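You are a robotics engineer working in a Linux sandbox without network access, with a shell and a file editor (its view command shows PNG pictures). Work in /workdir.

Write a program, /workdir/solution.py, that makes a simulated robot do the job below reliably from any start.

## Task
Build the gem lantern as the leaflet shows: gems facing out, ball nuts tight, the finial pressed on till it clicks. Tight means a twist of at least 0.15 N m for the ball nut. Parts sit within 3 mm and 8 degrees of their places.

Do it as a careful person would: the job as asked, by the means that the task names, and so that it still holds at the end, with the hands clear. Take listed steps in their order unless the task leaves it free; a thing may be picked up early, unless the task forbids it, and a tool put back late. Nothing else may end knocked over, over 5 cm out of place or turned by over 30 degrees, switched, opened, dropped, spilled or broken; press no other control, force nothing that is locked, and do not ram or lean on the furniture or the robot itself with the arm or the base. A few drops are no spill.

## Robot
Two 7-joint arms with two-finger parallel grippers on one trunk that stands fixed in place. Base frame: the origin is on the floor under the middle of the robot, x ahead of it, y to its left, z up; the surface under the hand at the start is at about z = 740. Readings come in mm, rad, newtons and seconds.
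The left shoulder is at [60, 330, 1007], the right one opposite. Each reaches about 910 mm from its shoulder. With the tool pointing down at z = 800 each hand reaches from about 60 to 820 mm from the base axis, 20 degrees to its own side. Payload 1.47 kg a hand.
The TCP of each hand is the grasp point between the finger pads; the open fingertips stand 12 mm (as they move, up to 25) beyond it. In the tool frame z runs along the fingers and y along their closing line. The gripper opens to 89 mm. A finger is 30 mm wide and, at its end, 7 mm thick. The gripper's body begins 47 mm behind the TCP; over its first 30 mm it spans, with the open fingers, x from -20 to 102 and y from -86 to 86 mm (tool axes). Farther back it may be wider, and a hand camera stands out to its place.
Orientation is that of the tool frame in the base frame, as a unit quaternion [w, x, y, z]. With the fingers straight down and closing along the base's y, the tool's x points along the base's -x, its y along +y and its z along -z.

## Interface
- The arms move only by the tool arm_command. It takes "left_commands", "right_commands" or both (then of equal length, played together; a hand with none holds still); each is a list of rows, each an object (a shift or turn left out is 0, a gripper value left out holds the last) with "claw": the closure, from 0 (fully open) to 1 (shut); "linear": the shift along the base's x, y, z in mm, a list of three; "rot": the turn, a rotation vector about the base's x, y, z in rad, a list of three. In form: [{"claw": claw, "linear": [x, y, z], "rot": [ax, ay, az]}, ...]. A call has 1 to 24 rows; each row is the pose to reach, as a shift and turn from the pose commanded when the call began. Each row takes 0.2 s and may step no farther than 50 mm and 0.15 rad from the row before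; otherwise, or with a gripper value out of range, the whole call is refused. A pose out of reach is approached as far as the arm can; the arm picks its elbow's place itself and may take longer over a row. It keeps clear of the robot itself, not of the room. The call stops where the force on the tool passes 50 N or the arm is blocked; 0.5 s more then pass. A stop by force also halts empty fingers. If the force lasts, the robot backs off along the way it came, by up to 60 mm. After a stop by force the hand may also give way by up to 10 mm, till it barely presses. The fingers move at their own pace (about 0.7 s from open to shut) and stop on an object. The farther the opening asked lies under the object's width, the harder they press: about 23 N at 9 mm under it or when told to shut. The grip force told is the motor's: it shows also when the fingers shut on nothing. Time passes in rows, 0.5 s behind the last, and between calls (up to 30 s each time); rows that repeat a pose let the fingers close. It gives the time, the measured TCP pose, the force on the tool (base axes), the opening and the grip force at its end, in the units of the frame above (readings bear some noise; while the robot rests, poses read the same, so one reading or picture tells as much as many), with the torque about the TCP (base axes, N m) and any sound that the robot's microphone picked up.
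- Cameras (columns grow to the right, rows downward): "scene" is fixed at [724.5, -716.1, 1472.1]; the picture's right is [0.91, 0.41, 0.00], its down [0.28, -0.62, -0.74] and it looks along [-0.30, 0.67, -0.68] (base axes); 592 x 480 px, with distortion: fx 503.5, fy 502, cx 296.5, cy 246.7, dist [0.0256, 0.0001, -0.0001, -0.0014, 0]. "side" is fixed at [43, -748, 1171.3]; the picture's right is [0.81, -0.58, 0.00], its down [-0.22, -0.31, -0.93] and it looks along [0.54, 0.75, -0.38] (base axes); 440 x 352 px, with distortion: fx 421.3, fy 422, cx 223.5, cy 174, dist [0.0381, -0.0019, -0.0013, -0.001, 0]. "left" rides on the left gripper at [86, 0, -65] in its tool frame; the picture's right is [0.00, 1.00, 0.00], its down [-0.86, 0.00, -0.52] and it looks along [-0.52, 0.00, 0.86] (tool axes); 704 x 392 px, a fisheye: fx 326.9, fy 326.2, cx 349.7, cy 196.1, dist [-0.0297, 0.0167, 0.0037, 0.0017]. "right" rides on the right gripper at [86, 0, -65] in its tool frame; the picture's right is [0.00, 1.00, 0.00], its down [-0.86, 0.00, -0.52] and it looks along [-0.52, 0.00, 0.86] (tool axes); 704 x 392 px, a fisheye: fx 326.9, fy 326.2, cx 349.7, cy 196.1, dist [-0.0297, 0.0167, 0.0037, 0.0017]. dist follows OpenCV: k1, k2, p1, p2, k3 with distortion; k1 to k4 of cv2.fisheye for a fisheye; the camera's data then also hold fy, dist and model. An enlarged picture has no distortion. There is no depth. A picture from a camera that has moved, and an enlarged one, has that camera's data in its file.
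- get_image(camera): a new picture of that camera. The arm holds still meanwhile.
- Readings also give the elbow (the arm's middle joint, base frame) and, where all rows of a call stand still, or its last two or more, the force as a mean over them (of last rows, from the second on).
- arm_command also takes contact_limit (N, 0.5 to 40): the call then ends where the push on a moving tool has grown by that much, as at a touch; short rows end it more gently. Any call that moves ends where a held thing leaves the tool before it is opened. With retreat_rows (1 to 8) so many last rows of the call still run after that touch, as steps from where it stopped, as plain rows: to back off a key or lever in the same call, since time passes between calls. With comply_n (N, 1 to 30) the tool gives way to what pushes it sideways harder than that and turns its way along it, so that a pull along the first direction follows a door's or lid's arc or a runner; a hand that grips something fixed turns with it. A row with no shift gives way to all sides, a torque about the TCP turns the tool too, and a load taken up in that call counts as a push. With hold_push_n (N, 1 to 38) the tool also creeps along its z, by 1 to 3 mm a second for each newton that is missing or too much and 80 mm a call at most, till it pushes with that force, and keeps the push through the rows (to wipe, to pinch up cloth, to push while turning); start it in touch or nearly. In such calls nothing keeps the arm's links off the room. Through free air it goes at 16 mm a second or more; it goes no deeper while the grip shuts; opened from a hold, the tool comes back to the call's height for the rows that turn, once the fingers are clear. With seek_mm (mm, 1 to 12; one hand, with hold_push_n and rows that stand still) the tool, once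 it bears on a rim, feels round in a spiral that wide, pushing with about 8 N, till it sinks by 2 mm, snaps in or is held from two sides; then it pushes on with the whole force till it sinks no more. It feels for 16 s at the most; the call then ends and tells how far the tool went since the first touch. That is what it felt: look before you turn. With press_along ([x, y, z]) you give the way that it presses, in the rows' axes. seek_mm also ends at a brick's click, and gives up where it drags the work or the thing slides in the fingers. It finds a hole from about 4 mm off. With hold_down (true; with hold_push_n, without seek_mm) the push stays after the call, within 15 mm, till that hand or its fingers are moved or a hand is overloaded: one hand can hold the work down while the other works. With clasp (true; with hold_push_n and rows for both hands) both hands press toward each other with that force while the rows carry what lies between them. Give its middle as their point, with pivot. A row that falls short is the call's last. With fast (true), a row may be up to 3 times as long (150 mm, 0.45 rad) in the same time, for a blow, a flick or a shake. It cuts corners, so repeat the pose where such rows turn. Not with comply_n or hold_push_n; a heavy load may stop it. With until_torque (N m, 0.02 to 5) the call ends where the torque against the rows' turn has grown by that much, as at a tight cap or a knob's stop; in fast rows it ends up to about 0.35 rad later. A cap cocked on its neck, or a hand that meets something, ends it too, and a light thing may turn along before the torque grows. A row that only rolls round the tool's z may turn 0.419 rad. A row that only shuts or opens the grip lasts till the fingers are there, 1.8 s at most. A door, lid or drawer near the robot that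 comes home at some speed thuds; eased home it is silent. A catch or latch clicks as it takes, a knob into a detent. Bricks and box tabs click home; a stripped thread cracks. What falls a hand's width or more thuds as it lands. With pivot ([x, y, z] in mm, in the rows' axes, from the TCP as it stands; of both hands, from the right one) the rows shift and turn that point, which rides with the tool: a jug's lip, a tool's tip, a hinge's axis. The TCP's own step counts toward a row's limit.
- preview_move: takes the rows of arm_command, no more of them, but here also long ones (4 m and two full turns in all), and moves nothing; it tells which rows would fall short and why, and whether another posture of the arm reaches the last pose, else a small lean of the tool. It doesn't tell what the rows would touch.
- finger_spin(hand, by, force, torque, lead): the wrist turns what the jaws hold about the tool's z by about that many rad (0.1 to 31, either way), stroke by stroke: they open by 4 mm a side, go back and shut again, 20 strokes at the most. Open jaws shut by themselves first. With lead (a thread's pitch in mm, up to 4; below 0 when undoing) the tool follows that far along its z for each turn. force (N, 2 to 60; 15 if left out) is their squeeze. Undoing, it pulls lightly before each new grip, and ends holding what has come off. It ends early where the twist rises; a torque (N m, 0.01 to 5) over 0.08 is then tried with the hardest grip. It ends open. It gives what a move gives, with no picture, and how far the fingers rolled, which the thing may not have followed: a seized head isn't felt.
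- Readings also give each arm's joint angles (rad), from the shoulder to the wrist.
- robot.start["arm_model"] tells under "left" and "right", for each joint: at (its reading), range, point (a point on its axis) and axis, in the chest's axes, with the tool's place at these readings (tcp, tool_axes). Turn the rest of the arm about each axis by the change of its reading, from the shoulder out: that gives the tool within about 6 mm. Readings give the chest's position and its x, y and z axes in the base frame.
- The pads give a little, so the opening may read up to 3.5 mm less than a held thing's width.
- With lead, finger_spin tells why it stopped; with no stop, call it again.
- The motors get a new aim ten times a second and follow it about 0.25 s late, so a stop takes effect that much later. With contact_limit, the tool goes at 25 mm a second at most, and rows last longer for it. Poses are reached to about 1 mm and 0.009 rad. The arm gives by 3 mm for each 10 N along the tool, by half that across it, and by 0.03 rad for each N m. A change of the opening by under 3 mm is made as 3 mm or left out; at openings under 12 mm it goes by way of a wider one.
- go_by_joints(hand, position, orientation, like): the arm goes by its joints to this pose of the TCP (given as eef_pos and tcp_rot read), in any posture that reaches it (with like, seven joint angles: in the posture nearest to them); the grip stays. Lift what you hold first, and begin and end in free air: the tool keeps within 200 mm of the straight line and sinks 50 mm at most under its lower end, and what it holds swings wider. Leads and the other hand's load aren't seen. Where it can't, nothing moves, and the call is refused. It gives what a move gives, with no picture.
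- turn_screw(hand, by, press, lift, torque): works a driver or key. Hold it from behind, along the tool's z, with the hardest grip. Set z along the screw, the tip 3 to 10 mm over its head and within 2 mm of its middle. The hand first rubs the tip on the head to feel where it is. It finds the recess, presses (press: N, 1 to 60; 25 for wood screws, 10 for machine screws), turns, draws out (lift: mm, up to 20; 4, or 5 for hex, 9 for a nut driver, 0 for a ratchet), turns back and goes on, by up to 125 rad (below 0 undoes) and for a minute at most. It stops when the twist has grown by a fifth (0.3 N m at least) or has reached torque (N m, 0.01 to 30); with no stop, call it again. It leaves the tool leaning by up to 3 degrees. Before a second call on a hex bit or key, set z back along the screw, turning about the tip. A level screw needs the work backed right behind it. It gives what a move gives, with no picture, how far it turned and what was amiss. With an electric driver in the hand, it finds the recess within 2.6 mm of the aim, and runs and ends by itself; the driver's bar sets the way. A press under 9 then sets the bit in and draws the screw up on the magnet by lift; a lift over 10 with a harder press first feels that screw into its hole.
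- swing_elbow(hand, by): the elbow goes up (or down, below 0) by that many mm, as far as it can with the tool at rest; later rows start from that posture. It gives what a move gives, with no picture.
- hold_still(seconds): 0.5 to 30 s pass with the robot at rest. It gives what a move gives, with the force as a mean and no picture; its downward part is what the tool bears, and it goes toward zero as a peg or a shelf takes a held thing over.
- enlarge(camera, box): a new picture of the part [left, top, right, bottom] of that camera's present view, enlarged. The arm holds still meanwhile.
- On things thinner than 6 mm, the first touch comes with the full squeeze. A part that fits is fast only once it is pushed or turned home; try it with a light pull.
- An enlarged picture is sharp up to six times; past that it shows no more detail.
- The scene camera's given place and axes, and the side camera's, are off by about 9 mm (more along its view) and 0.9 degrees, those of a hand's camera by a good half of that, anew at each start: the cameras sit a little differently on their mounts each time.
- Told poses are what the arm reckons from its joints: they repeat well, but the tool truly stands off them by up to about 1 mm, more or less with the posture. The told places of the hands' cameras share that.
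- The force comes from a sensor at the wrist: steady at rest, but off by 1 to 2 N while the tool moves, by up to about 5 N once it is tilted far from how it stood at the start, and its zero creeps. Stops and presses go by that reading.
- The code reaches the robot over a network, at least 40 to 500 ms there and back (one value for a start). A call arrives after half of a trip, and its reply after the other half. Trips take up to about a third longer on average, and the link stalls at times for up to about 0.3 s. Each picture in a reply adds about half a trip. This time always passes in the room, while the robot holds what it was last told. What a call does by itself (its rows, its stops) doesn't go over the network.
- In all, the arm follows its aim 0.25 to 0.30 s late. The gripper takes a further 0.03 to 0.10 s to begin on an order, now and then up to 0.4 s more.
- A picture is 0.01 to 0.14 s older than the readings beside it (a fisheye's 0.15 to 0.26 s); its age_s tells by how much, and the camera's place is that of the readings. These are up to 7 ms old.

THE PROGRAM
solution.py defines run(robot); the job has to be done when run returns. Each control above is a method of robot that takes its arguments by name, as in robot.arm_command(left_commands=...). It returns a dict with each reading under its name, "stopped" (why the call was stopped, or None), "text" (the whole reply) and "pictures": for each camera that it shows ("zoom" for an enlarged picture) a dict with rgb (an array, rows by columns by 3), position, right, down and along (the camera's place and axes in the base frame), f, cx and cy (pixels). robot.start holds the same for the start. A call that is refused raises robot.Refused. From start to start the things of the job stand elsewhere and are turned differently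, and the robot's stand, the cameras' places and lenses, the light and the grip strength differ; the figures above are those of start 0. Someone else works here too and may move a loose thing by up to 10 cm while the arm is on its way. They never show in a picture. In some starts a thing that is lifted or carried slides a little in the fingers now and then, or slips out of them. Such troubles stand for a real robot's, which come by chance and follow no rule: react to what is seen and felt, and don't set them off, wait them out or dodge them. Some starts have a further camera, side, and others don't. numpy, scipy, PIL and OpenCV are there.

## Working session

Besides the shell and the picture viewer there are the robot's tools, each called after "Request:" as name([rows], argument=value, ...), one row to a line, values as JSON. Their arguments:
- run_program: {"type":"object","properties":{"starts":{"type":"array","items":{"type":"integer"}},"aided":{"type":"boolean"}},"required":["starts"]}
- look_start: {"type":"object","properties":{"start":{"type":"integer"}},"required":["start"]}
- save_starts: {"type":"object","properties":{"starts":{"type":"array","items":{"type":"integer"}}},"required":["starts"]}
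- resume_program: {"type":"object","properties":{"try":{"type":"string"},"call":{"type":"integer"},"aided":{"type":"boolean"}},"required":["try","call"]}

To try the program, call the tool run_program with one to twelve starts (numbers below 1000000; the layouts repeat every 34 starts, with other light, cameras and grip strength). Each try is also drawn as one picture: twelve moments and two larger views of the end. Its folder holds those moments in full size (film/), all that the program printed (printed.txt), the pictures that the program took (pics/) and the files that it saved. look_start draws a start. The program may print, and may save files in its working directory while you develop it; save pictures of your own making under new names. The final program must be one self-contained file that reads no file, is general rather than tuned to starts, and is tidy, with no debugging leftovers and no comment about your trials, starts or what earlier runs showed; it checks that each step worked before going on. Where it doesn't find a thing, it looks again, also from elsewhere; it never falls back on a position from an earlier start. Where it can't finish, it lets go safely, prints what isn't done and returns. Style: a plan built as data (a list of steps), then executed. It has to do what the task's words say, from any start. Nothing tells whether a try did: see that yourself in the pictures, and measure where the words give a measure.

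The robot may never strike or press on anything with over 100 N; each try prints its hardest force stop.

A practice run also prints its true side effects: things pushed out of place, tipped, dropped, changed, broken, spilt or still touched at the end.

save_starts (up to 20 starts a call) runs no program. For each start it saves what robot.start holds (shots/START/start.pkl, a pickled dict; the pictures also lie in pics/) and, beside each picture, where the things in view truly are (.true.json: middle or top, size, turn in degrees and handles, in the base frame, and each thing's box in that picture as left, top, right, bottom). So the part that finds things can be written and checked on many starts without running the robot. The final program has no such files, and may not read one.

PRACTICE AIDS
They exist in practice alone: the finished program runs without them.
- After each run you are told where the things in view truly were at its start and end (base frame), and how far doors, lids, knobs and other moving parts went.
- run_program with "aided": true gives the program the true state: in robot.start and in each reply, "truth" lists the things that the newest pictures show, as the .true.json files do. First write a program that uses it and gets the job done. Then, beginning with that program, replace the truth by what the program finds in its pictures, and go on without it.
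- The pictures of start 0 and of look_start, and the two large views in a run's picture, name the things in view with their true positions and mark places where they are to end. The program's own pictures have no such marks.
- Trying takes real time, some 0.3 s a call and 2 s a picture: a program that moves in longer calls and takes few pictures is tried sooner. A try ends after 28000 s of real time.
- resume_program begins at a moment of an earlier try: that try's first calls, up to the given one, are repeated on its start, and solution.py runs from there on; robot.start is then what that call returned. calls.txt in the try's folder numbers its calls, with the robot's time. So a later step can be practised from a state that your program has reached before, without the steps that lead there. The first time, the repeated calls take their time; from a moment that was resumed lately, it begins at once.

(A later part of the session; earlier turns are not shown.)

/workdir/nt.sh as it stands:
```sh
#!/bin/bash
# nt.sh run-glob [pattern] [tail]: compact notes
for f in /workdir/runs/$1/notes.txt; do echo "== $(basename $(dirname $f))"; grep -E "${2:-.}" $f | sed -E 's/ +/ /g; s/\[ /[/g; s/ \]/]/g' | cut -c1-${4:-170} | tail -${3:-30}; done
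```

```bash
cd /workdir && ./nt.sh '029_start192' 'plan|TROUBLE|spin|nut z|press|exam|rests|base|room|drag' 90 170; ./nt.sh '029_start184' 'TROUBLE|spin|nut z|press|exam|rests|base|room|drag|plan finial' 40 170
```

```text
== 029_start192
base [((0.74), (0.96), [629.0, -45.0], 0)]
STEP 1 56 fetch_base 28
base -36.3 78 110 24.02
see base right [628.32 -44.91 740.] [-0.3 0.13 0.] 0.0 0.89 d001
see base right [628.04 -45.14 740.14] [-0.29 -0.24 0.14] 0.0 0.87 d002
see base right [601.91 27.62 740.14] [0.55 -0.53 -0.] 0.0 0.89 d003
STEP 2 74 make_room 30
plan holder 2.1 ('left', 44, 0) None
plan candle 1.45 ('left', 36, 0) None
plan post 3.78 ('left', 18, 0) None
plan post 3.88 ('left', 18, 0) None
plan post 5.94 ('left', 18, 15) None
plan post 4.47 ('left', 18, 0) None
plan pane 3.11 ('left', 6, 0) None
plan pane 5.31 ('left', 6, 15) None
plan pane 8.48 ('left', 76.6, 15) (array([691., 152.]), 0)
plan pane 2.63 ('left', 6, 0) None
plan pane 13.21 ('left', 76.6, 30) (array([738., 161.]), 0)
plan pane 5.81 ('left', 6, 0) None
plan top 0.78 ('right', 56.2, 0) None
plan nut 1.47 ('right', 22.4, 0) None
spin fingers rolled: 14.992 | strokes: 6
spin fingers rolled: 14.992 | strokes: 7
spin fingers rolled: 7.889 | strokes: 6 | stopped: the twist at the wrist rose to the torque asked for
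 nut z [-0.29 2.07 -0.29]
plan nut 1.13 ('right', 22.4, 0) None
spin fingers rolled: 14.992 | strokes: 6
spin fingers rolled: 14.992 | strokes: 6
spin fingers rolled: 7.819 | strokes: 5 | stopped: the twist at the wrist rose to the torque asked for
 nut z [-0.93 -0.53 -0.04]
plan nut 1.69 ('right', 22.4, 0) None
TROUBLE 1475.6 the nut is no longer where it was
plan nut 1.69 ('right', 22.4, 0) None
rests nut [(0, (0.95)), (0, (0.95)), (90, (0.54)), (90, (0.47)), (90, (0.68)), (90, (0.65)), (90, (0.57)), (90, (0.54)), (90, (0.52)), (90, (0.52)), (180, (0.64))]
examined [575.09 -291.01 752.5] 0.0 d095
plan nut 1.69 ('right', 22.4, 0) None
spin fingers rolled: 14.992 | strokes: 7
spin fingers rolled: 14.992 | strokes: 7
spin fingers rolled: 8.063 | strokes: 6 | stopped: the twist at the wrist rose to the torque asked for
 nut z [0.06 -0.74 -0.48]
plan nut 3.77 ('right', 22.4, 15) None
spin fingers rolled: 14.992 | strokes: 6
spin fingers rolled: 14.992 | strokes: 6
spin fingers rolled: 8.221 | strokes: 5 | stopped: the twist at the wrist rose to the torque asked for
 nut z [-0.41 2.53 -1.01]
plan dome 2.11 ('right', 56, 0) None
plan finial 9.39 ('right', 20, 35) None
rests finial [(90, (0.69)), (90, (0.91)), (90, (0.54)), (90, (0.34)), (90, (0.47)), (90, (0.5)), (90, (0.43)), (90, (0.42)), (90, (0.45)), (90, (0.69)), (90, (0.45)), (90
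examined [664.56 -232.88 750.3] 90.0 d125
plan finial 7.71 ('right', 20, 45) None
STEP 24 927 press 225
press [0. 0. 0.] [0. 0. 0.] 19.1
press [-1. 0.8 4.1] [0.2 -0.2 -0.1] 19.1
press [-1.8 0.9 7.7] [0.2 -0.1 -0.1] 19.1
press [-2.9 1.6 10.5] [0.2 -0.1 -0.2] 19.1
press [-1.8 1.6 13.7] [0. 0. -0.3] 19.1
press [-3.2 2.7 16.9] [-0.2 -0.2 -1.4] snap 19.1
== 029_start184
STEP 2 56 make_room 28
spin fingers rolled: 14.992 | strokes: 6
spin fingers rolled: 14.992 | strokes: 6
spin fingers rolled: 8.133 | strokes: 5 | stopped: the twist at the wrist rose to the torque asked for
 nut z [0.69 1.23 -1.02]
spin fingers rolled: 14.992 | strokes: 6
spin fingers rolled: 14.992 | strokes: 6
spin fingers rolled: 7.871 | strokes: 5 | stopped: the twist at the wrist rose to the torque asked for
 nut z [-0.69 0.56 -0.51]
spin fingers rolled: 14.992 | strokes: 7
spin fingers rolled: 14.992 | strokes: 7
spin fingers rolled: 7.645 | strokes: 5 | stopped: the twist at the wrist rose to the torque asked for
 nut z [-1.74 -1.8 0.68]
spin fingers rolled: 14.992 | strokes: 7
spin fingers rolled: 14.992 | strokes: 7
spin fingers rolled: 8.29 | strokes: 6 | stopped: the twist at the wrist rose to the torque asked for
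 nut z [0.04 -1.62 0.01]
plan finial 9.62 ('right', 20, 0) (array([402., -30.]), 90)
rests finial [(90, (0.68)), (90, (0.86)), (90, (0.48)), (90, (0.31)), (90, (0.44)), (90, (0.42)), (90, (0.33)), (90, (0.33)), (90, (0.46)), (90, (0.68)), (90, (0.41)), (9
examined [663.25 -76.33 750.3] 90.0 d109
plan finial 12.23 ('right', 20, 15) (array([402., -30.]), 90)
TROUBLE 1937.2 the fingers did not close on the finial
plan finial 12.23 ('right', 20, 15) (array([402., -30.]), 90)
rests finial [(90, (0.0)), (90, (0.0)), (90, (0.02)), (90, (0.02)), (90, (0.01)), (90, (0.01)), (90, (0.01)), (90, (0.01)), (90, (0.02)), (90, (0.0)), (90, (0.02)), (90, 
examined [662.83 -76.21 749.82] 90.0 d112
TROUBLE 1968.1 the finial is no longer where it was
plan finial 9.5 ('right', 20, 0) (array([402., -30.]), 90)
rests finial [(90, (0.9)), (90, (0.76)), (90, (0.43)), (90, (0.28)), (90, (0.33)), (90, (0.37)), (90, (0.28)), (90, (0.37)), (90, (0.35)), (90, (0.9)), (90, (0.42)), (90,
examined [569.46 -110.8 749.52] 90.0 d113
plan finial 9.5 ('right', 20, 0) (array([402., -30.]), 90)
plan finial 7.37 ('right', 20, 35) None
rests finial [(90, (0.84)), (90, (0.7)), (90, (0.47)), (90, (0.3)), (90, (0.39)), (90, (0.38)), (90, (0.35)), (90, (0.41)), (90, (0.44)), (90, (0.84)), (90, (0.53)), (90,
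examined [420.71 -31.4 749.52] 90.0 d116
plan finial 7.37 ('right', 20, 35) None
STEP 24 879 press 236
press [0. 0. 0.] [0. 0. 0.] 19.2
press [-1.7 0.6 5.2] [0.3 -0.3 -0.1] 19.2
press [-1.9 1.3 9.5] [0.4 -0.3 -0.2] 19.2
press [-3.4 2. 13.2] [0.4 -0.3 -0.2] 19.2
press [-4.5 1.9 16.3] [0.4 -0.2 -1.1] snap 19.2
```

View /workdir/runs/029_start192/film.png

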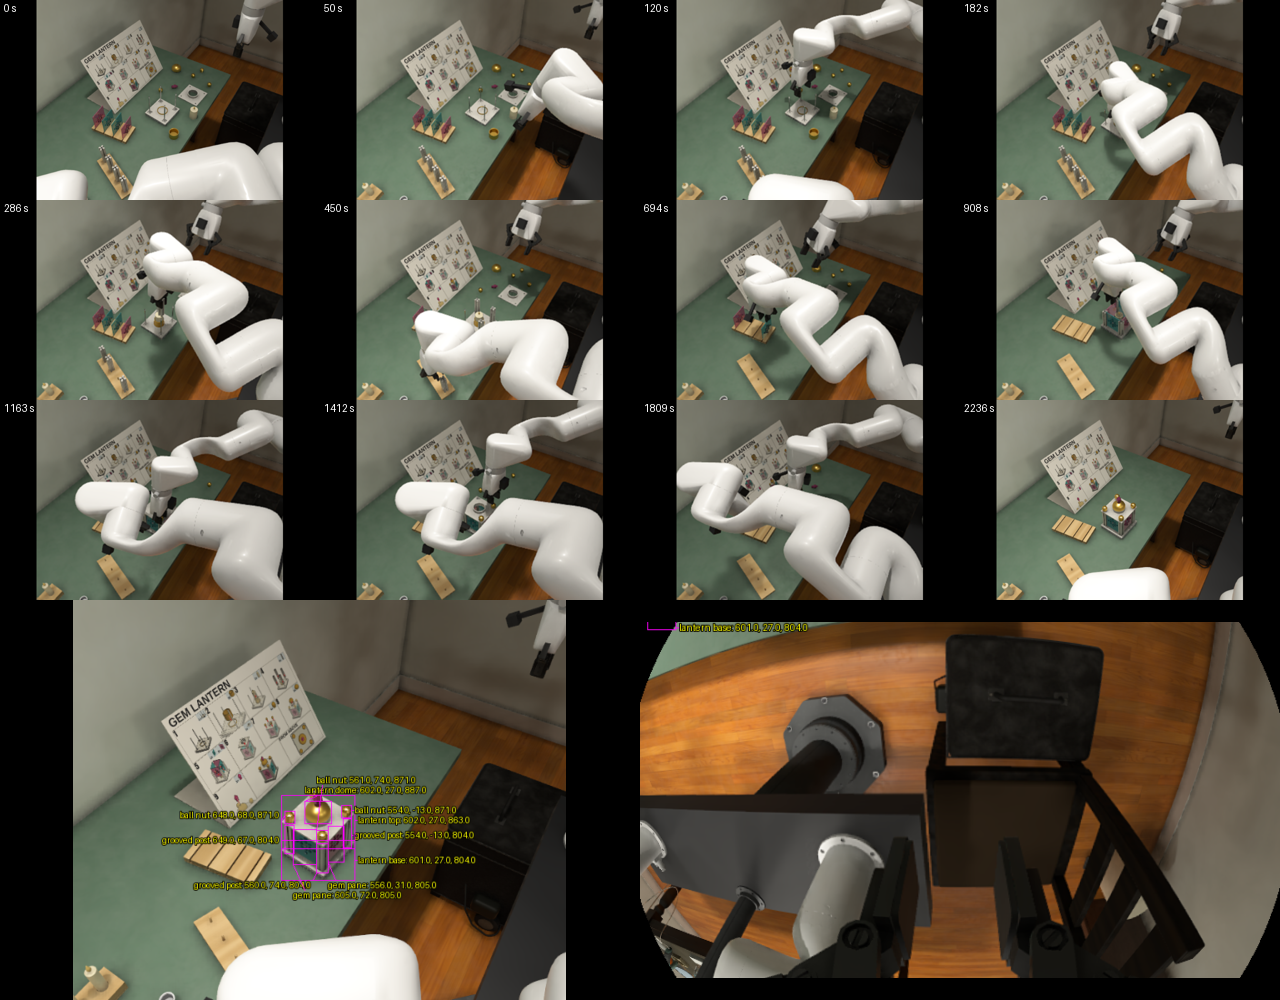

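Request:
run_program(starts=[185,186,187,189,190,191,193,194,195,196,197,198])

```text
start 185: the program ran to its end; ended at 2659 s after 880 calls; force stops 0; side effects: none; picture: runs/030_start185/film.png
truly, at the start (base frame, mm): lantern base middle [693.0, 141.0, 804.0], turned 170.0 degrees; grooved post middle [475.0, 473.0, 802.0], turned -86.0 degrees; gem pane middle [550.0, 330.0, 793.0], turned -83.0 degrees; grooved post middle [527.0, 477.0, 802.0], turned -86.0 degrees; gem pane middle [597.0, 336.0, 793.0], turned -83.0 degrees; grooved post middle [578.0, 480.0, 802.0], turned -86.0 degrees; gem pane middle [693.0, 347.0, 793.0], turned -83.0 degrees; grooved post middle [630.0, 484.0, 802.0], turned -86.0 degrees; gem pane middle [645.0, 341.0, 793.0], turned -83.0 degrees; votive holder middle [520.0, 166.0, 756.0], turned -22.0 degrees; votive candle middle [592.0, -241.0, 779.0], turned 73.0 degrees; lantern top middle [511.0, -43.0, 749.0], turned -129.0 degrees; lantern dome middle [417.0, -207.0, 762.0], turned -40.0 degrees; ball nut middle [831.0, -89.0, 752.0], turned -136.0 degrees; ball nut middle [729.0, -200.0, 752.0], turned 62.0 degrees; ball nut middle [629.0, 13.0, 752.0], turned 44.0 degrees
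truly, at the end (base frame, mm): lantern base middle [638.0, 173.0, 804.0], turned 169.0 degrees; grooved post middle [690.0, 208.0, 804.0], turned -101.0 degrees; gem pane middle [595.0, 182.0, 805.0], turned -101.0 degrees; grooved post middle [673.0, 121.0, 804.0], turned -12.0 degrees; gem pane middle [630.0, 128.0, 805.0], turned -11.0 degrees; grooved post middle [604.0, 225.0, 804.0], turned -10.0 degrees; gem pane middle [684.0, 164.0, 805.0], turned 79.0 degrees; grooved post middle [587.0, 138.0, 804.0], turned -101.0 degrees; gem pane middle [648.0, 218.0, 805.0], turned 169.0 degrees; votive holder middle [638.0, 173.0, 774.0], turned 42.0 degrees; votive candle middle [639.0, 173.0, 801.0], turned 152.0 degrees; lantern top middle [639.0, 174.0, 863.0], turned -101.0 degrees; lantern dome middle [640.0, 173.0, 887.0], turned 9.0 degrees; ball nut middle [690.0, 208.0, 871.0], turned -150.0 degrees; ball nut middle [673.0, 122.0, 871.0], turned 51.0 degrees; ball nut middle [603.0, 225.0, 871.0], turned 151.0 degrees
The lantern is built.

start 186: the program ran to its end; ended at 2490 s after 799 calls; force stops 0; side effects: none; picture: runs/030_start186/film.png
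truly, at the start (base frame, mm): lantern base middle [506.0, 114.0, 804.0], turned 68.0 degrees; grooved post middle [470.0, 514.0, 802.0], turned -128.0 degrees; gem pane middle [468.0, 308.0, 793.0], turned -88.0 degrees; grooved post middle [511.0, 482.0, 802.0], turned -128.0 degrees; gem pane middle [516.0, 310.0, 793.0], turned -88.0 degrees; grooved post middle [551.0, 450.0, 802.0], turned -128.0 degrees; gem pane middle [612.0, 313.0, 793.0], turned -88.0 degrees; grooved post middle [592.0, 418.0, 802.0], turned -128.0 degrees; gem pane middle [564.0, 311.0, 793.0], turned -88.0 degrees; votive holder middle [620.0, -195.0, 756.0], turned -111.0 degrees; votive candle middle [707.0, -204.0, 779.0], turned 113.0 degrees; lantern top middle [463.0, -92.0, 749.0], turned 31.0 degrees; lantern dome middle [438.0, -241.0, 762.0], turned 119.0 degrees; ball nut middle [380.0, 57.0, 752.0], turned -169.0 degrees; ball nut middle [579.0, -24.0, 752.0], turned -169.0 degrees; ball nut middle [647.0, 146.0, 752.0], turned 33.0 degrees
truly, at the end (base frame, mm): lantern base middle [505.0, 114.0, 804.0], turned 67.0 degrees; grooved post middle [563.0, 137.0, 804.0], turned -114.0 degrees; gem pane middle [547.0, 96.0, 805.0], turned 68.0 degrees; grooved post middle [529.0, 55.0, 804.0], turned -23.0 degrees; gem pane middle [488.0, 71.0, 805.0], turned -23.0 degrees; grooved post middle [448.0, 90.0, 804.0], turned -26.0 degrees; gem pane middle [464.0, 131.0, 805.0], turned -113.0 degrees; grooved post middle [482.0, 171.0, 804.0], turned -23.0 degrees; gem pane middle [523.0, 155.0, 805.0], turned 157.0 degrees; votive holder middle [506.0, 113.0, 774.0], turned -90.0 degrees; votive candle middle [507.0, 114.0, 801.0], turned 134.0 degrees; lantern top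 middle [505.0, 114.0, 863.0], turned 67.0 degrees; lantern dome middle [506.0, 114.0, 887.0], turned 141.0 degrees; ball nut middle [529.0, 56.0, 871.0], turned -146.0 degrees; ball nut middle [448.0, 90.0, 871.0], turned -160.0 degrees; ball nut middle [482.0, 171.0, 871.0], turned -3.0 degrees
The lantern is built.

start 187: the program ran to its end; ended at 2605 s after 903 calls; force stops 0; side effects: none; picture: runs/030_start187/film.png
truly, at the start (base frame, mm): lantern base middle [445.0, 54.0, 804.0], turned -162.0 degrees; grooved post middle [412.0, 436.0, 802.0], turned -86.0 degrees; gem pane middle [407.0, 339.0, 793.0], turned -115.0 degrees; grooved post middle [463.0, 439.0, 802.0], turned -86.0 degrees; gem pane middle [450.0, 319.0, 793.0], turned -115.0 degrees; grooved post middle [515.0, 443.0, 802.0], turned -86.0 degrees; gem pane middle [537.0, 278.0, 793.0], turned -115.0 degrees; grooved post middle [567.0, 447.0, 802.0], turned -86.0 degrees; gem pane middle [494.0, 298.0, 793.0], turned -115.0 degrees; votive holder middle [660.0, 115.0, 756.0], turned 75.0 degrees; votive candle middle [638.0, -3.0, 779.0], turned -31.0 degrees; lantern top middle [389.0, -126.0, 749.0], turned 84.0 degrees; lantern dome middle [576.0, 144.0, 762.0], turned -37.0 degrees; ball nut middle [459.0, -260.0, 752.0], turned -107.0 degrees; ball nut middle [607.0, -194.0, 752.0], turned -59.0 degrees; ball nut middle [589.0, -297.0, 752.0], turned 1.0 degrees
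truly, at the end (base frame, mm): lantern base middle [444.0, 54.0, 804.0], turned -162.0 degrees; grooved post middle [500.0, 26.0, 804.0], turned -162.0 degrees; gem pane middle [431.0, 98.0, 805.0], turned -161.0 degrees; grooved post middle [416.0, -2.0, 804.0], turned -72.0 degrees; gem pane middle [488.0, 69.0, 805.0], turned 108.0 degrees; grooved post middle [389.0, 82.0, 804.0], turned -73.0 degrees; gem pane middle [459.0, 11.0, 805.0], turned 18.0 degrees; grooved post middle [473.0, 110.0, 804.0], turned -72.0 degrees; gem pane middle [401.0, 40.0, 805.0], turned -72.0 degrees; votive holder middle [445.0, 54.0, 774.0], turned 63.0 degrees; votive candle middle [445.0, 54.0, 801.0], turned -33.0 degrees; lantern top middle [445.0, 55.0, 863.0], turned 108.0 degrees; lantern dome middle [446.0, 55.0, 887.0], turned -35.0 degrees; ball nut middle [472.0, 110.0, 871.0], turned -116.0 degrees; ball nut middle [416.0, -1.0, 871.0], turned -68.0 degrees; ball nut middle [389.0, 82.0, 871.0], turned -7.0 degrees
The lantern is built.

start 189: the program ran to its end; ended at 2736 s after 922 calls; force stops 0; side effects: none; picture: runs/030_start189/film.png
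truly, at the start (base frame, mm): lantern base middle [584.0, 162.0, 804.0], turned 12.0 degrees; grooved post middle [412.0, 454.0, 802.0], turned -74.0 degrees; gem pane middle [493.0, 310.0, 793.0], turned -84.0 degrees; grooved post middle [462.0, 468.0, 802.0], turned -74.0 degrees; gem pane middle [541.0, 316.0, 793.0], turned -84.0 degrees; grooved post middle [512.0, 483.0, 802.0], turned -74.0 degrees; gem pane middle [637.0, 326.0, 793.0], turned -84.0 degrees; grooved post middle [561.0, 498.0, 802.0], turned -74.0 degrees; gem pane middle [589.0, 321.0, 793.0], turned -84.0 degrees; votive holder middle [434.0, 156.0, 756.0], turned 52.0 degrees; votive candle middle [391.0, -133.0, 779.0], turned -61.0 degrees; lantern top middle [527.0, -55.0, 749.0], turned 33.0 degrees; lantern dome middle [804.0, -266.0, 762.0], turned 40.0 degrees; ball nut middle [722.0, -170.0, 752.0], turned 0.0 degrees; ball nut middle [574.0, -209.0, 752.0], turned 104.0 degrees; ball nut middle [639.0, -90.0, 752.0], turned -49.0 degrees
truly, at the end (base frame, mm): lantern base middle [584.0, 161.0, 804.0], turned 12.0 degrees; grooved post middle [637.0, 127.0, 804.0], turned -78.0 degrees; gem pane middle [595.0, 116.0, 805.0], turned 11.0 degrees; grooved post middle [550.0, 109.0, 804.0], turned -81.0 degrees; gem pane middle [629.0, 169.0, 805.0], turned 102.0 degrees; grooved post middle [619.0, 213.0, 804.0], turned -79.0 degrees; gem pane middle [576.0, 205.0, 805.0], turned -169.0 degrees; grooved post middle [533.0, 195.0, 804.0], turned -77.0 degrees; gem pane middle [540.0, 152.0, 805.0], turned -78.0 degrees; votive holder middle [585.0, 161.0, 774.0], turned 63.0 degrees; votive candle middle [585.0, 161.0, 801.0], turned -19.0 degrees; lantern top middle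 [585.0, 161.0, 863.0], turned 101.0 degrees; lantern dome middle [585.0, 160.0, 887.0], turned 66.0 degrees; ball nut middle [550.0, 109.0, 871.0], turned -17.0 degrees; ball nut middle [636.0, 127.0, 871.0], turned -167.0 degrees; ball nut middle [533.0, 195.0, 871.0], turned -62.0 degrees
The lantern is built.

start 190: the program ran to its end; ended at 2597 s after 822 calls; force stops 0; side effects: none; picture: runs/030_start190/film.png
truly, at the start (base frame, mm): lantern base middle [666.0, 94.0, 804.0], turned 111.0 degrees; grooved post middle [541.0, 386.0, 802.0], turned -81.0 degrees; gem pane middle [405.0, 194.0, 793.0], turned -61.0 degrees; grooved post middle [592.0, 394.0, 802.0], turned -81.0 degrees; gem pane middle [447.0, 217.0, 793.0], turned -61.0 degrees; grooved post middle [644.0, 402.0, 802.0], turned -81.0 degrees; gem pane middle [531.0, 262.0, 793.0], turned -61.0 degrees; grooved post middle [695.0, 410.0, 802.0], turned -81.0 degrees; gem pane middle [489.0, 240.0, 793.0], turned -61.0 degrees; votive holder middle [482.0, -183.0, 756.0], turned 109.0 degrees; votive candle middle [614.0, -53.0, 779.0], turned 77.0 degrees; lantern top middle [458.0, -14.0, 749.0], turned 40.0 degrees; lantern dome middle [714.0, -146.0, 762.0], turned 94.0 degrees; ball nut middle [640.0, -277.0, 752.0], turned -112.0 degrees; ball nut middle [398.0, -285.0, 752.0], turned 8.0 degrees; ball nut middle [625.0, -150.0, 752.0], turned 164.0 degrees
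truly, at the end (base frame, mm): lantern base middle [624.0, 131.0, 804.0], turned 110.0 degrees; grooved post middle [650.0, 188.0, 804.0], turned -70.0 degrees; gem pane middle [640.0, 88.0, 805.0], turned 20.0 degrees; grooved post middle [568.0, 157.0, 804.0], turned -160.0 degrees; gem pane middle [581.0, 115.0, 805.0], turned -70.0 degrees; grooved post middle [598.0, 75.0, 804.0], turned -70.0 degrees; gem pane middle [609.0, 173.0, 805.0], turned -159.0 degrees; grooved post middle [681.0, 105.0, 804.0], turned -72.0 degrees; gem pane middle [667.0, 147.0, 805.0], turned 110.0 degrees; votive holder middle [625.0, 131.0, 774.0], turned 145.0 degrees; votive candle middle [624.0, 131.0, 801.0], turned 97.0 degrees; lantern top middle [625.0, 130.0, 863.0], turned 110.0 degrees; lantern dome middle [625.0, 130.0, 887.0], turned 114.0 degrees; ball nut middle [598.0, 74.0, 871.0], turned -136.0 degrees; ball nut middle [568.0, 157.0, 871.0], turned 42.0 degrees; ball nut middle [681.0, 105.0, 871.0], turned -159.0 degrees
The lantern is built.

start 191: the program ran to its end; ended at 2990 s after 1040 calls; force stops 0; side effects: none; picture: runs/030_start191/film.png
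truly, at the start (base frame, mm): lantern base middle [558.0, 149.0, 804.0], turned 93.0 degrees; grooved post middle [554.0, 477.0, 802.0], turned -83.0 degrees; gem pane middle [543.0, 291.0, 793.0], turned -70.0 degrees; grooved post middle [605.0, 483.0, 802.0], turned -83.0 degrees; gem pane middle [588.0, 308.0, 793.0], turned -70.0 degrees; grooved post middle [657.0, 490.0, 802.0], turned -83.0 degrees; gem pane middle [678.0, 340.0, 793.0], turned -70.0 degrees; grooved post middle [708.0, 496.0, 802.0], turned -83.0 degrees; gem pane middle [633.0, 324.0, 793.0], turned -70.0 degrees; votive holder middle [738.0, -38.0, 756.0], turned -64.0 degrees; votive candle middle [730.0, 141.0, 779.0], turned 123.0 degrees; lantern top middle [518.0, -55.0, 749.0], turned -90.0 degrees; lantern dome middle [816.0, -84.0, 762.0], turned 12.0 degrees; ball nut middle [728.0, -277.0, 752.0], turned 9.0 degrees; ball nut middle [486.0, -147.0, 752.0], turned 69.0 degrees; ball nut middle [459.0, 130.0, 752.0], turned 179.0 degrees
truly, at the end (base frame, mm): lantern base middle [558.0, 148.0, 804.0], turned 93.0 degrees; grooved post middle [600.0, 194.0, 804.0], turned -85.0 degrees; gem pane middle [560.0, 102.0, 805.0], turned 3.0 degrees; grooved post middle [512.0, 190.0, 804.0], turned -86.0 degrees; gem pane middle [513.0, 146.0, 805.0], turned -88.0 degrees; grooved post middle [516.0, 102.0, 804.0], turned -89.0 degrees; gem pane middle [556.0, 193.0, 805.0], turned -178.0 degrees; grooved post middle [604.0, 105.0, 804.0], turned -87.0 degrees; gem pane middle [604.0, 150.0, 805.0], turned 92.0 degrees; votive holder middle [558.0, 147.0, 774.0], turned -16.0 degrees; votive candle middle [559.0, 148.0, 801.0], turned 126.0 degrees; lantern top middle [559.0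, 148.0, 863.0], turned 2.0 degrees; lantern dome middle [559.0, 148.0, 891.0], turned 2.0 degrees; ball nut middle [516.0, 102.0, 871.0], turned -1.0 degrees; ball nut middle [600.0, 194.0, 871.0], turned 87.0 degrees; ball nut middle [604.0, 106.0, 871.0], turned -13.0 degrees
Could not fit a finial: no finial can be taken to its place.
Not done: fit a finial; press home a finial

start 193: the program ran to its end; ended at 2848 s after 864 calls; force stops 0; side effects: none; picture: runs/030_start193/film.png
truly, at the start (base frame, mm): lantern base middle [645.0, 0.0, 804.0], turned -162.0 degrees; grooved post middle [590.0, 283.0, 802.0], turned -90.0 degrees; gem pane middle [523.0, 190.0, 793.0], turned -109.0 degrees; grooved post middle [642.0, 283.0, 802.0], turned -90.0 degrees; gem pane middle [569.0, 174.0, 793.0], turned -109.0 degrees; grooved post middle [693.0, 283.0, 802.0], turned -90.0 degrees; gem pane middle [660.0, 144.0, 793.0], turned -109.0 degrees; grooved post middle [745.0, 283.0, 802.0], turned -90.0 degrees; gem pane middle [614.0, 159.0, 793.0], turned -109.0 degrees; votive holder middle [662.0, -137.0, 756.0], turned 23.0 degrees; votive candle middle [717.0, -308.0, 779.0], turned -7.0 degrees; lantern top middle [499.0, -232.0, 749.0], turned -173.0 degrees; lantern dome middle [624.0, -322.0, 762.0], turned -39.0 degrees; ball nut middle [840.0, -430.0, 752.0], turned 159.0 degrees; ball nut middle [697.0, -221.0, 752.0], turned -157.0 degrees; ball nut middle [516.0, -358.0, 752.0], turned 127.0 degrees
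truly, at the end (base frame, mm): lantern base middle [566.0, 13.0, 804.0], turned -162.0 degrees; grooved post middle [594.0, 68.0, 804.0], turned -73.0 degrees; gem pane middle [552.0, 56.0, 805.0], turned -163.0 degrees; grooved post middle [510.0, 41.0, 804.0], turned -72.0 degrees; gem pane middle [522.0, -2.0, 805.0], turned -72.0 degrees; grooved post middle [537.0, -43.0, 804.0], turned -73.0 degrees; gem pane middle [580.0, -31.0, 805.0], turned 18.0 degrees; grooved post middle [622.0, -16.0, 804.0], turned -72.0 degrees; gem pane middle [609.0, 27.0, 805.0], turned 108.0 degrees; votive holder middle [566.0, 13.0, 774.0], turned -20.0 degrees; votive candle middle [566.0, 14.0, 801.0], turned -34.0 degrees; lantern top middle [566.0, 13.0, 863.0], turned -163.0 degrees; lantern dome middle [566.0, 13.0, 887.0], turned -37.0 degrees; ball nut middle [621.0, -16.0, 871.0], turned 116.0 degrees; ball nut middle [537.0, -43.0, 871.0], turned 179.0 degrees; ball nut middle [594.0, 68.0, 871.0], turned 132.0 degrees
The lantern is built.

start 194: the program ran to its end; ended at 2631 s after 935 calls; force stops 0; side effects: none; picture: runs/030_start194/film.png
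truly, at the start (base frame, mm): lantern base middle [639.0, 18.0, 804.0], turned 13.0 degrees; grooved post middle [562.0, 334.0, 802.0], turned -104.0 degrees; gem pane middle [486.0, 181.0, 793.0], turned -88.0 degrees; grooved post middle [612.0, 321.0, 802.0], turned -104.0 degrees; gem pane middle [534.0, 183.0, 793.0], turned -88.0 degrees; grooved post middle [662.0, 308.0, 802.0], turned -104.0 degrees; gem pane middle [630.0, 186.0, 793.0], turned -88.0 degrees; grooved post middle [712.0, 295.0, 802.0], turned -104.0 degrees; gem pane middle [582.0, 184.0, 793.0], turned -88.0 degrees; votive holder middle [698.0, -160.0, 756.0], turned -149.0 degrees; votive candle middle [460.0, -28.0, 779.0], turned -150.0 degrees; lantern top middle [505.0, -251.0, 749.0], turned 76.0 degrees; lantern dome middle [574.0, -404.0, 762.0], turned -18.0 degrees; ball nut middle [617.0, -300.0, 752.0], turned -143.0 degrees; ball nut middle [486.0, -406.0, 752.0], turned -171.0 degrees; ball nut middle [545.0, -135.0, 752.0], turned -34.0 degrees
truly, at the end (base frame, mm): lantern base middle [592.0, 45.0, 804.0], turned 12.0 degrees; grooved post middle [539.0, 78.0, 804.0], turned -78.0 degrees; gem pane middle [601.0, 0.0, 805.0], turned 12.0 degrees; grooved post middle [626.0, 97.0, 804.0], turned -78.0 degrees; gem pane middle [547.0, 35.0, 805.0], turned -78.0 degrees; grooved post middle [558.0, -7.0, 804.0], turned -80.0 degrees; gem pane middle [583.0, 89.0, 805.0], turned -168.0 degrees; grooved post middle [644.0, 11.0, 804.0], turned -168.0 degrees; gem pane middle [636.0, 54.0, 805.0], turned 102.0 degrees; votive holder middle [592.0, 45.0, 774.0], turned -130.0 degrees; votive candle middle [592.0, 45.0, 801.0], turned -123.0 degrees; lantern top middle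 [592.0, 46.0, 863.0], turned 102.0 degrees; lantern dome middle [593.0, 46.0, 887.0], turned 8.0 degrees; ball nut middle [558.0, -7.0, 871.0], turned -163.0 degrees; ball nut middle [539.0, 79.0, 871.0], turned -173.0 degrees; ball nut middle [626.0, 97.0, 871.0], turned -31.0 degrees
The lantern is built.

start 195: the program did not end by itself; ended at 78 s after 54 calls; force stops 0; side effects: none; picture: runs/030_start195/film.png
truly, at the start (base frame, mm): lantern base middle [559.0, 123.0, 804.0], turned -3.0 degrees; grooved post middle [591.0, 435.0, 802.0], turned -88.0 degrees; gem pane middle [556.0, 342.0, 793.0], turned -120.0 degrees; grooved post middle [643.0, 437.0, 802.0], turned -88.0 degrees; gem pane middle [598.0, 318.0, 793.0], turned -120.0 degrees; grooved post middle [695.0, 440.0, 802.0], turned -88.0 degrees; gem pane middle [681.0, 271.0, 793.0], turned -120.0 degrees; grooved post middle [746.0, 442.0, 802.0], turned -88.0 degrees; gem pane middle [639.0, 294.0, 793.0], turned -120.0 degrees; votive holder middle [688.0, 129.0, 756.0], turned -16.0 degrees; votive candle middle [723.0, -261.0, 779.0], turned -15.0 degrees; lantern top middle [550.0, -65.0, 749.0], turned 120.0 degrees; lantern dome middle [452.0, -281.0, 762.0], turned 96.0 degrees; ball nut middle [746.0, -70.0, 752.0], turned -169.0 degrees; ball nut middle [428.0, 8.0, 752.0], turned 117.0 degrees; ball nut middle [667.0, -46.0, 752.0], turned -57.0 degrees
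truly, at the end (base frame, mm): lantern base middle [559.0, 123.0, 804.0], turned -3.0 degrees; grooved post middle [591.0, 435.0, 802.0], turned -88.0 degrees; gem pane middle [556.0, 342.0, 793.0], turned -120.0 degrees; grooved post middle [643.0, 437.0, 802.0], turned -88.0 degrees; gem pane middle [598.0, 318.0, 793.0], turned -120.0 degrees; grooved post middle [695.0, 440.0, 802.0], turned -88.0 degrees; gem pane middle [681.0, 271.0, 793.0], turned -120.0 degrees; grooved post middle [746.0, 442.0, 802.0], turned -88.0 degrees; gem pane middle [639.0, 294.0, 793.0], turned -120.0 degrees; votive holder middle [688.0, 129.0, 756.0], turned -16.0 degrees; votive candle middle [723.0, -261.0, 779.0], turned -15.0 degrees; lantern top middle [550.0, -65.0, 749.0], turned 120.0 degrees; lantern dome middle [452.0, -281.0, 762.0], turned 96.0 degrees; ball nut middle [746.0, -70.0, 752.0], turned -169.0 degrees; ball nut middle [428.0, 8.0, 752.0], turned 117.0 degrees; ball nut middle [667.0, -46.0, 752.0], turned -57.0 degrees

start 196: the program ran to its end; ended at 2372 s after 791 calls; force stops 0; side effects: none; picture: runs/030_start196/film.png
truly, at the start (base frame, mm): lantern base middle [499.0, -8.0, 804.0], turned 144.0 degrees; grooved post middle [514.0, 280.0, 802.0], turned -100.0 degrees; gem pane middle [515.0, 146.0, 793.0], turned -86.0 degrees; grooved post middle [566.0, 271.0, 802.0], turned -100.0 degrees; gem pane middle [563.0, 149.0, 793.0], turned -86.0 degrees; grooved post middle [617.0, 263.0, 802.0], turned -100.0 degrees; gem pane middle [659.0, 156.0, 793.0], turned -86.0 degrees; grooved post middle [668.0, 254.0, 802.0], turned -100.0 degrees; gem pane middle [611.0, 153.0, 793.0], turned -86.0 degrees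; votive holder middle [720.0, -271.0, 756.0], turned 12.0 degrees; votive candle middle [647.0, -282.0, 779.0], turned 87.0 degrees; lantern top middle [465.0, -200.0, 749.0], turned -138.0 degrees; lantern dome middle [511.0, -330.0, 762.0], turned 4.0 degrees; ball nut middle [761.0, -415.0, 752.0], turned 179.0 degrees; ball nut middle [592.0, -145.0, 752.0], turned 135.0 degrees; ball nut middle [666.0, -355.0, 752.0], turned -1.0 degrees
truly, at the end (base frame, mm): lantern base middle [499.0, -7.0, 804.0], turned 144.0 degrees; grooved post middle [438.0, -18.0, 804.0], turned -35.0 degrees; gem pane middle [537.0, -34.0, 805.0], turned 54.0 degrees; grooved post middle [489.0, 54.0, 804.0], turned -35.0 degrees; gem pane middle [473.0, -44.0, 805.0], turned -36.0 degrees; grooved post middle [509.0, -69.0, 804.0], turned -36.0 degrees; gem pane middle [463.0, 19.0, 805.0], turned -126.0 degrees; grooved post middle [561.0, 3.0, 804.0], turned -35.0 degrees; gem pane middle [527.0, 30.0, 805.0], turned 145.0 degrees; votive holder middle [500.0, -7.0, 774.0], turned 6.0 degrees; votive candle middle [500.0, -6.0, 801.0], turned 96.0 degrees; lantern top middle [500.0, -7.0, 863.0], turned -125.0 degrees; lantern dome middle [500.0, -6.0, 887.0], turned 30.0 degrees; ball nut middle [560.0, 3.0, 871.0], turned 138.0 degrees; ball nut middle [489.0, 54.0, 871.0], turned 104.0 degrees; ball nut middle [438.0, -18.0, 871.0], turned -2.0 degrees
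The lantern is built.

start 197: the program ran to its end; ended at 2808 s after 1050 calls; force stops 0; side effects: none; picture: runs/030_start197/film.png
truly, at the start (base frame, mm): lantern base middle [575.0, 42.0, 804.0], turned -92.0 degrees; grooved post middle [410.0, 388.0, 802.0], turned -126.0 degrees; gem pane middle [607.0, 268.0, 793.0], turned -96.0 degrees; grooved post middle [452.0, 358.0, 802.0], turned -126.0 degrees; gem pane middle [654.0, 264.0, 793.0], turned -96.0 degrees; grooved post middle [494.0, 327.0, 802.0], turned -126.0 degrees; gem pane middle [750.0, 254.0, 793.0], turned -96.0 degrees; grooved post middle [536.0, 297.0, 802.0], turned -126.0 degrees; gem pane middle [702.0, 259.0, 793.0], turned -96.0 degrees; votive holder middle [437.0, 147.0, 756.0], turned -129.0 degrees; votive candle middle [433.0, -267.0, 779.0], turned -176.0 degrees; lantern top middle [471.0, -143.0, 749.0], turned -80.0 degrees; lantern dome middle [669.0, -135.0, 762.0], turned 175.0 degrees; ball nut middle [576.0, -122.0, 752.0], turned -85.0 degrees; ball nut middle [482.0, -245.0, 752.0], turned 68.0 degrees; ball nut middle [611.0, -181.0, 752.0], turned -88.0 degrees
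truly, at the end (base frame, mm): lantern base middle [575.0, 42.0, 804.0], turned -92.0 degrees; grooved post middle [621.0, 84.0, 804.0], turned 180.0 degrees; gem pane middle [530.0, 43.0, 805.0], turned -92.0 degrees; grooved post middle [618.0, -4.0, 804.0], turned -94.0 degrees; gem pane middle [574.0, -4.0, 805.0], turned -2.0 degrees; grooved post middle [530.0, -1.0, 804.0], turned -91.0 degrees; gem pane middle [621.0, 40.0, 805.0], turned 88.0 degrees; grooved post middle [533.0, 87.0, 804.0], turned -93.0 degrees; gem pane middle [577.0, 87.0, 805.0], turned 178.0 degrees; votive holder middle [576.0, 42.0, 774.0], turned -133.0 degrees; votive candle middle [577.0, 42.0, 801.0], turned -149.0 degrees; lantern top middle [576.0, 42.0, 863.0], turned -2.0 degrees; lantern dome middle [577.0, 43.0, 887.0], turned 173.0 degrees; ball nut middle [530.0, -1.0, 871.0], turned -116.0 degrees; ball nut middle [533.0, 87.0, 871.0], turned 53.0 degrees; ball nut middle [618.0, -4.0, 871.0], turned -137.0 degrees
The lantern is built.

start 198: the program ran to its end; ended at 3733 s after 1419 calls; force stops 0; side effects: ln nut on the floor; picture: runs/030_start198/film.png
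truly, at the start (base frame, mm): lantern base middle [466.0, 141.0, 804.0], turned 126.0 degrees; grooved post middle [527.0, 478.0, 802.0], turned -119.0 degrees; gem pane middle [545.0, 294.0, 793.0], turned -89.0 degrees; grooved post middle [572.0, 453.0, 802.0], turned -119.0 degrees; gem pane middle [593.0, 295.0, 793.0], turned -89.0 degrees; grooved post middle [618.0, 428.0, 802.0], turned -119.0 degrees; gem pane middle [689.0, 296.0, 793.0], turned -89.0 degrees; grooved post middle [663.0, 403.0, 802.0], turned -119.0 degrees; gem pane middle [641.0, 295.0, 793.0], turned -89.0 degrees; votive holder middle [674.0, -47.0, 756.0], turned -47.0 degrees; votive candle middle [699.0, 92.0, 779.0], turned -36.0 degrees; lantern top middle [461.0, -115.0, 749.0], turned 165.0 degrees; lantern dome middle [486.0, -241.0, 762.0], turned -102.0 degrees; ball nut middle [571.0, -279.0, 752.0], turned -135.0 degrees; ball nut middle [663.0, -124.0, 752.0], turned 170.0 degrees; ball nut middle [635.0, 156.0, 752.0], turned -120.0 degrees
truly, at the end (base frame, mm): lantern base middle [465.0, 141.0, 804.0], turned 126.0 degrees; grooved post middle [455.0, 79.0, 804.0], turned -144.0 degrees; gem pane middle [438.0, 177.0, 805.0], turned -144.0 degrees; grooved post middle [404.0, 150.0, 804.0], turned -144.0 degrees; gem pane middle [428.0, 114.0, 805.0], turned -54.0 degrees; grooved post middle [475.0, 202.0, 804.0], turned -53.0 degrees; gem pane middle [491.0, 103.0, 805.0], turned -144.0 degrees; grooved post middle [527.0, 130.0, 804.0], turned -144.0 degrees; gem pane middle [502.0, 167.0, 805.0], turned 125.0 degrees; votive holder middle [466.0, 140.0, 774.0], turned -71.0 degrees; votive candle middle [466.0, 140.0, 801.0], turned -30.0 degrees;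 lantern top middle [466.0, 140.0, 863.0], turned -144.0 degrees; lantern dome middle [486.0, -241.0, 762.0], turned -102.0 degrees; ball nut middle [619.0, -146.0, 12.0], turned -22.0 degrees; ball nut middle [404.0, 151.0, 871.0], turned 147.0 degrees; ball nut middle [475.0, 202.0, 871.0], turned -122.0 degrees
Could not fit a nut: no nut can be taken to its place.
Not done: fit a nut; tighten a nut; fit a dome; fit a finial; press home a finial
```

```bash
cd /workdir && tail -15 runs/030_start195/notes.txt | cut -c1-220; echo; ./nt.sh '030_start191' 'STEP 2[2-5]|TROUBLE|dome|finial|exam|down' 45 190
```

```text
== 030_start191
STEP 22 729 fit_part 209
plan dome 6.15 ('right', 56, 30) None
see dome right [816.38 -82.5 740.] [-0.31 0.22 0.] 0.0 0.9 d108
see dome right [816.89 -82.47 741.08] [0.52 0.03 1.08] 0.0 0.96 d109
 down dome [0. 0.] [0.14 -0.29 5.91] [0.8 0.5 1.]
 down dome [0.9 0.] [2.34 0.01 4.41] [3.3 0.5 1.8]
 down dome [0.45 0.78] [2.94 0.11 4.31] [1.8 -0.4 0.3]
 down dome [-0.45 0.78] [1.94 -0.09 4.61] [1.8 -0.5 0.5]
 down dome [-0.9 0.] [0.44 -0.29 5.11] [3. -2.2 2.3]
 down dome [-0.45 -0.78] [-0.66 -0.69 5.71] [2. -1.5 1.8]
 down dome [0.45 -0.78] [1.64 -0.39 4.71] [1. 2.7 1.4]
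 down dome [1.8 0.] [3.84 0.21 3.31] [4.5 2.2 -0.5]
see dome right [558.07 148.51 870.32] [3.62 0.43 3.32] 0.0 0.87 d112
STEP 23 792 fit_part 216
plan finial 9.48 ('right', 20, 0) (array([462., -90.]), 90)
rests finial [(90, (0.75)), (90, (0.94)), (90, (0.47)), (90, (0.29)), (90, (0.35)), (90, (0.37)), (90, (0.31)), (90, (0.35)), (90, (0.39)), (90, (0.75)), (90, (0.36)), (90, (0.28)), (90, (0.
examined [644.84 -126.21 750.3] 90.0 d113
plan finial 12.23 ('right', 20, 15) (array([462., -90.]), 90)
see finial right [626.23 -127.12 750.3] [-0.13 -0.27 0.] 90.0 0.96 d114
see finial right [626.18 -127.03 750.11] [-0.05 0.1 -0.19] 90.0 0.95 d115
 set finial [0.13 -0.15 4.28]
plan finial 7.42 ('right', 20, 35) None
rests finial [(90, (0.87)), (90, (0.56)), (90, (0.37)), (90, (0.27)), (90, (0.34)), (90, (0.31)), (90, (0.29)), (90, (0.34)), (90, (0.39)), (90, (0.87)), (90, (0.45)), (90, (0.31)), (90, (0.
examined [481.31 -94.92 749.52] 90.0 d116
plan finial 7.41 ('right', 20, 35) None
see finial right [463.01 -94.87 749.52] [0.19 -0.08 0.] 90.0 0.75 d117
see finial right [462.38 -94.85 749.02] [-0.63 0.02 -0.5] 90.0 0.97 d118
 down finial [0. 0.] [-0.38 -0.51 7.78] [0.4 -0.3 -2.1]
 down finial [0.9 0.] [0.52 0.79 10.78] [-1.2 -0.2 0.6]
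 down finial [0.45 0.78] [0.72 0.69 4.68] [-2. -1.2 1.6]
see finial right [561.51 150.92 906.58] [4.11 2.56 -0.1] 0.0 0.35 d122
TROUBLE 2666.6 the finial is no longer where it was
finial []
plan finial inf None None
TROUBLE 2756.1 no finial can be taken to its place
finial []
plan finial inf None None
TROUBLE 2836.9 no finial can be taken to its place
finial []
plan finial inf None None
TROUBLE 2911.3 no finial can be taken to its place
finial []
plan finial inf None None
TROUBLE 2990.1 no finial can be taken to its place
STEP 24 1040 withdraw 264tail: cannot open 'runs/030_start195/notes.txt' for reading: No such file or directory
```

```bash
cd /workdir && ./nt.sh '030_start198' 'STEP (1[4-9]|2)|TROUBLE|nut|exam|drag|set|grip' 70 170 | grep -v '^see nut'; for s in 185 186 187 189 190 193 194 196 197; do ./nt.sh "030_start$s" 'TROUBLE|room |drag|again' 12 150; done
```

```text
== 030_start198
nut [((0.25), (0.34), [342.0, 184.0], 90), ((0.21), (0.32), [339.0, 162.0], 0), ((0.23), (0.31), [342.0, 161.0], 180), ((0.29), (0.31), [824.0, -361.0], 90), ((0.45), (0.
plan nut 1.34 ('right', 22.4, 0) None
 grip 22.9 [0.1 0.4 0.3] 25.5 0.57
TROUBLE 2655.5 the nut slipped out of the fingers
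nut [((0.36), (0.96), [772.0, -193.0], 0), ((0.43), (0.96), [769.0, -195.0], 180), ((0.64), (0.93), [786.0, -191.0], 90), ((0.97), (0.9), [662.0, -125.0], 0), ((0.61), (0
nut [((0.36), (0.96), [772.0, -193.0], 0), ((0.43), (0.96), [769.0, -195.0], 180), ((0.64), (0.93), [786.0, -191.0], 90)]
nut [((0.18), 0.6, [662.0, -126.0], 0), ((0.49), (0.32), [788.0, -357.0], 90), ((0.49), (0.32), [788.0, -357.0], 90), ((0.21), (0.3), [343.0, -123.0], 90), ((0.33), (0.3)
plan nut 1.4 ('right', 22.4, 0) None
rests nut [(0, (0.93)), (0, (0.93)), (90, (0.41)), (90, (0.37)), (90, (0.48)), (90, (0.48)), (90, (0.45)), (90, (0.41)), (90, (0.45)), (90, (0.46)), (180, (0.63))]
examined [662.43 -123.91 752.5] 0.0 d082
plan nut 1.41 ('right', 22.4, 0) None
 grip 22.3 [0.2 0.4 0.3] 26.3 0.16
 down nut [0. 0.] [0.57 -0.02 6.24] [0. -2.6 2.4]
STEP 17 1113 tighten 325
 nut z [-1.09 0.25 -0.11]
STEP 18 1148 fit_part 329
plan nut 9.24 ('right', 22.4, 55) (array([480., -90.]), 0)
rests nut [(90, (0.92)), (0, (0.72)), (90, (0.92)), (90, (0.68)), (90, (0.67)), (90, (0.39)), (90, (0.46)), (90, (0.43)), (90, (0.53)), (90, (0.92)), (180, (0.42))]
examined [771.21 -193.95 751.11] 90.0 d096
plan nut 9.21 ('right', 22.4, 55) (array([420., -30.]), 0)
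 grip 22.9 [0.4 0.8 -0.1] 26.1 55.03
 set nut [0.32 0.3 1.07]
plan nut 1.11 ('left', 22.4, 0) None
rests nut [(0, (0.87)), (0, (0.95)), (90, (0.54)), (90, (0.47)), (90, (0.48)), (90, (0.58)), (90, (0.57)), (90, (0.5)), (90, (0.51)), (90, (0.55)), (180, (0.69))]
examined [420.38 -30.03 752.5] 0.0 d099
plan nut 1.11 ('left', 22.4, 0) None
 grip 22.0 [0.5 0.4 0.6] 25.2 0.11
 down nut [0. 0.] [-0.38 0.09 5.47] [-4. 3.3 4.1]
STEP 19 1212 tighten 366
 nut z [-2.48 -1.47 -0.51]
STEP 20 1250 fit_part 370
plan nut inf None None
TROUBLE 3428.8 no nut can be taken to its place
nut [((0.33), (0.33), [344.0, 6.0], 90), ((0.37), (0.33), [344.0, 21.0], 0), ((0.31), (0.32), [344.0, 10.0], 180), ((0.16), (0.32), [347.0, 148.0], 90), ((0.27), (0.3), [
plan nut inf None None
TROUBLE 3500.5 no nut can be taken to its place
nut [((0.23), (0.35), [347.0, 182.0], 90), ((0.27), (0.34), [343.0, 169.0], 0), ((0.2), (0.33), [337.0, 129.0], 0), ((0.28), (0.33), [335.0, 160.0], 180), ((0.17), (0.33)
plan nut inf None None
TROUBLE 3575.3 no nut can be taken to its place
nut [((0.48), (0.32), [788.0, -357.0], 90), ((0.48), (0.32), [788.0, -357.0], 90), ((0.41), (0.3), [605.0, -354.0], 90), ((0.32), (0.3), [513.0, -357.0], 90)]
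plan nut inf None None
TROUBLE 3660.0 no nut can be taken to its place
nut [((0.39), (0.33), [341.0, 10.0], 0), ((0.3), (0.32), [345.0, 8.0], 90), ((0.29), (0.32), [341.0, 11.0], 180), ((0.28), (0.31), [339.0, -205.0], 90), ((0.16), (0.3), [
plan nut inf None None
TROUBLE 3732.7 no nut can be taken to its place
STEP 21 1419 withdraw 396
== 030_start185
STEP 2 72 make_room 55
TROUBLE 1121.2 the nut is no longer where it was
 again [1.7 -0.2 11.12] 12.59
== 030_start186
STEP 2 55 make_room 48
 again [2.6 -0.5 11.42] 13.76
== 030_start187
STEP 2 57 make_room 48
TROUBLE 1908.7 the nut slipped out of the fingers
 again [1.7 2.1 11.43] 12.23
== 030_start189
STEP 2 57 make_room 47
TROUBLE 1686.8 the nut slipped out of the fingers
 again [3. -0.7 13.62] 15.69
== 030_start190
STEP 2 74 make_room 50
 again [2.7 -1.7 14.12] 16.0
== 030_start193
STEP 2 75 make_room 55
TROUBLE 1592.5 the nut is no longer where it was
 again [2.2 0.9 13.58] 15.72
== 030_start194
STEP 2 72 make_room 56
TROUBLE 873.7 the pane slipped out of the fingers
 again [1.6 -1.3 13.79] 16.21
== 030_start196
STEP 2 55 make_room 52
 again [1.9 1.9 13.74] 14.86
== 030_start197
STEP 2 55 make_room 49
TROUBLE 115.0 the holder slipped out of the fingers
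TROUBLE 1059.7 the pane did not go in
TROUBLE 1418.9 the top did not go in
 again [0.1 2.9 2.] 5.56
 again [1.6 1.5 12.52] 14.61
```

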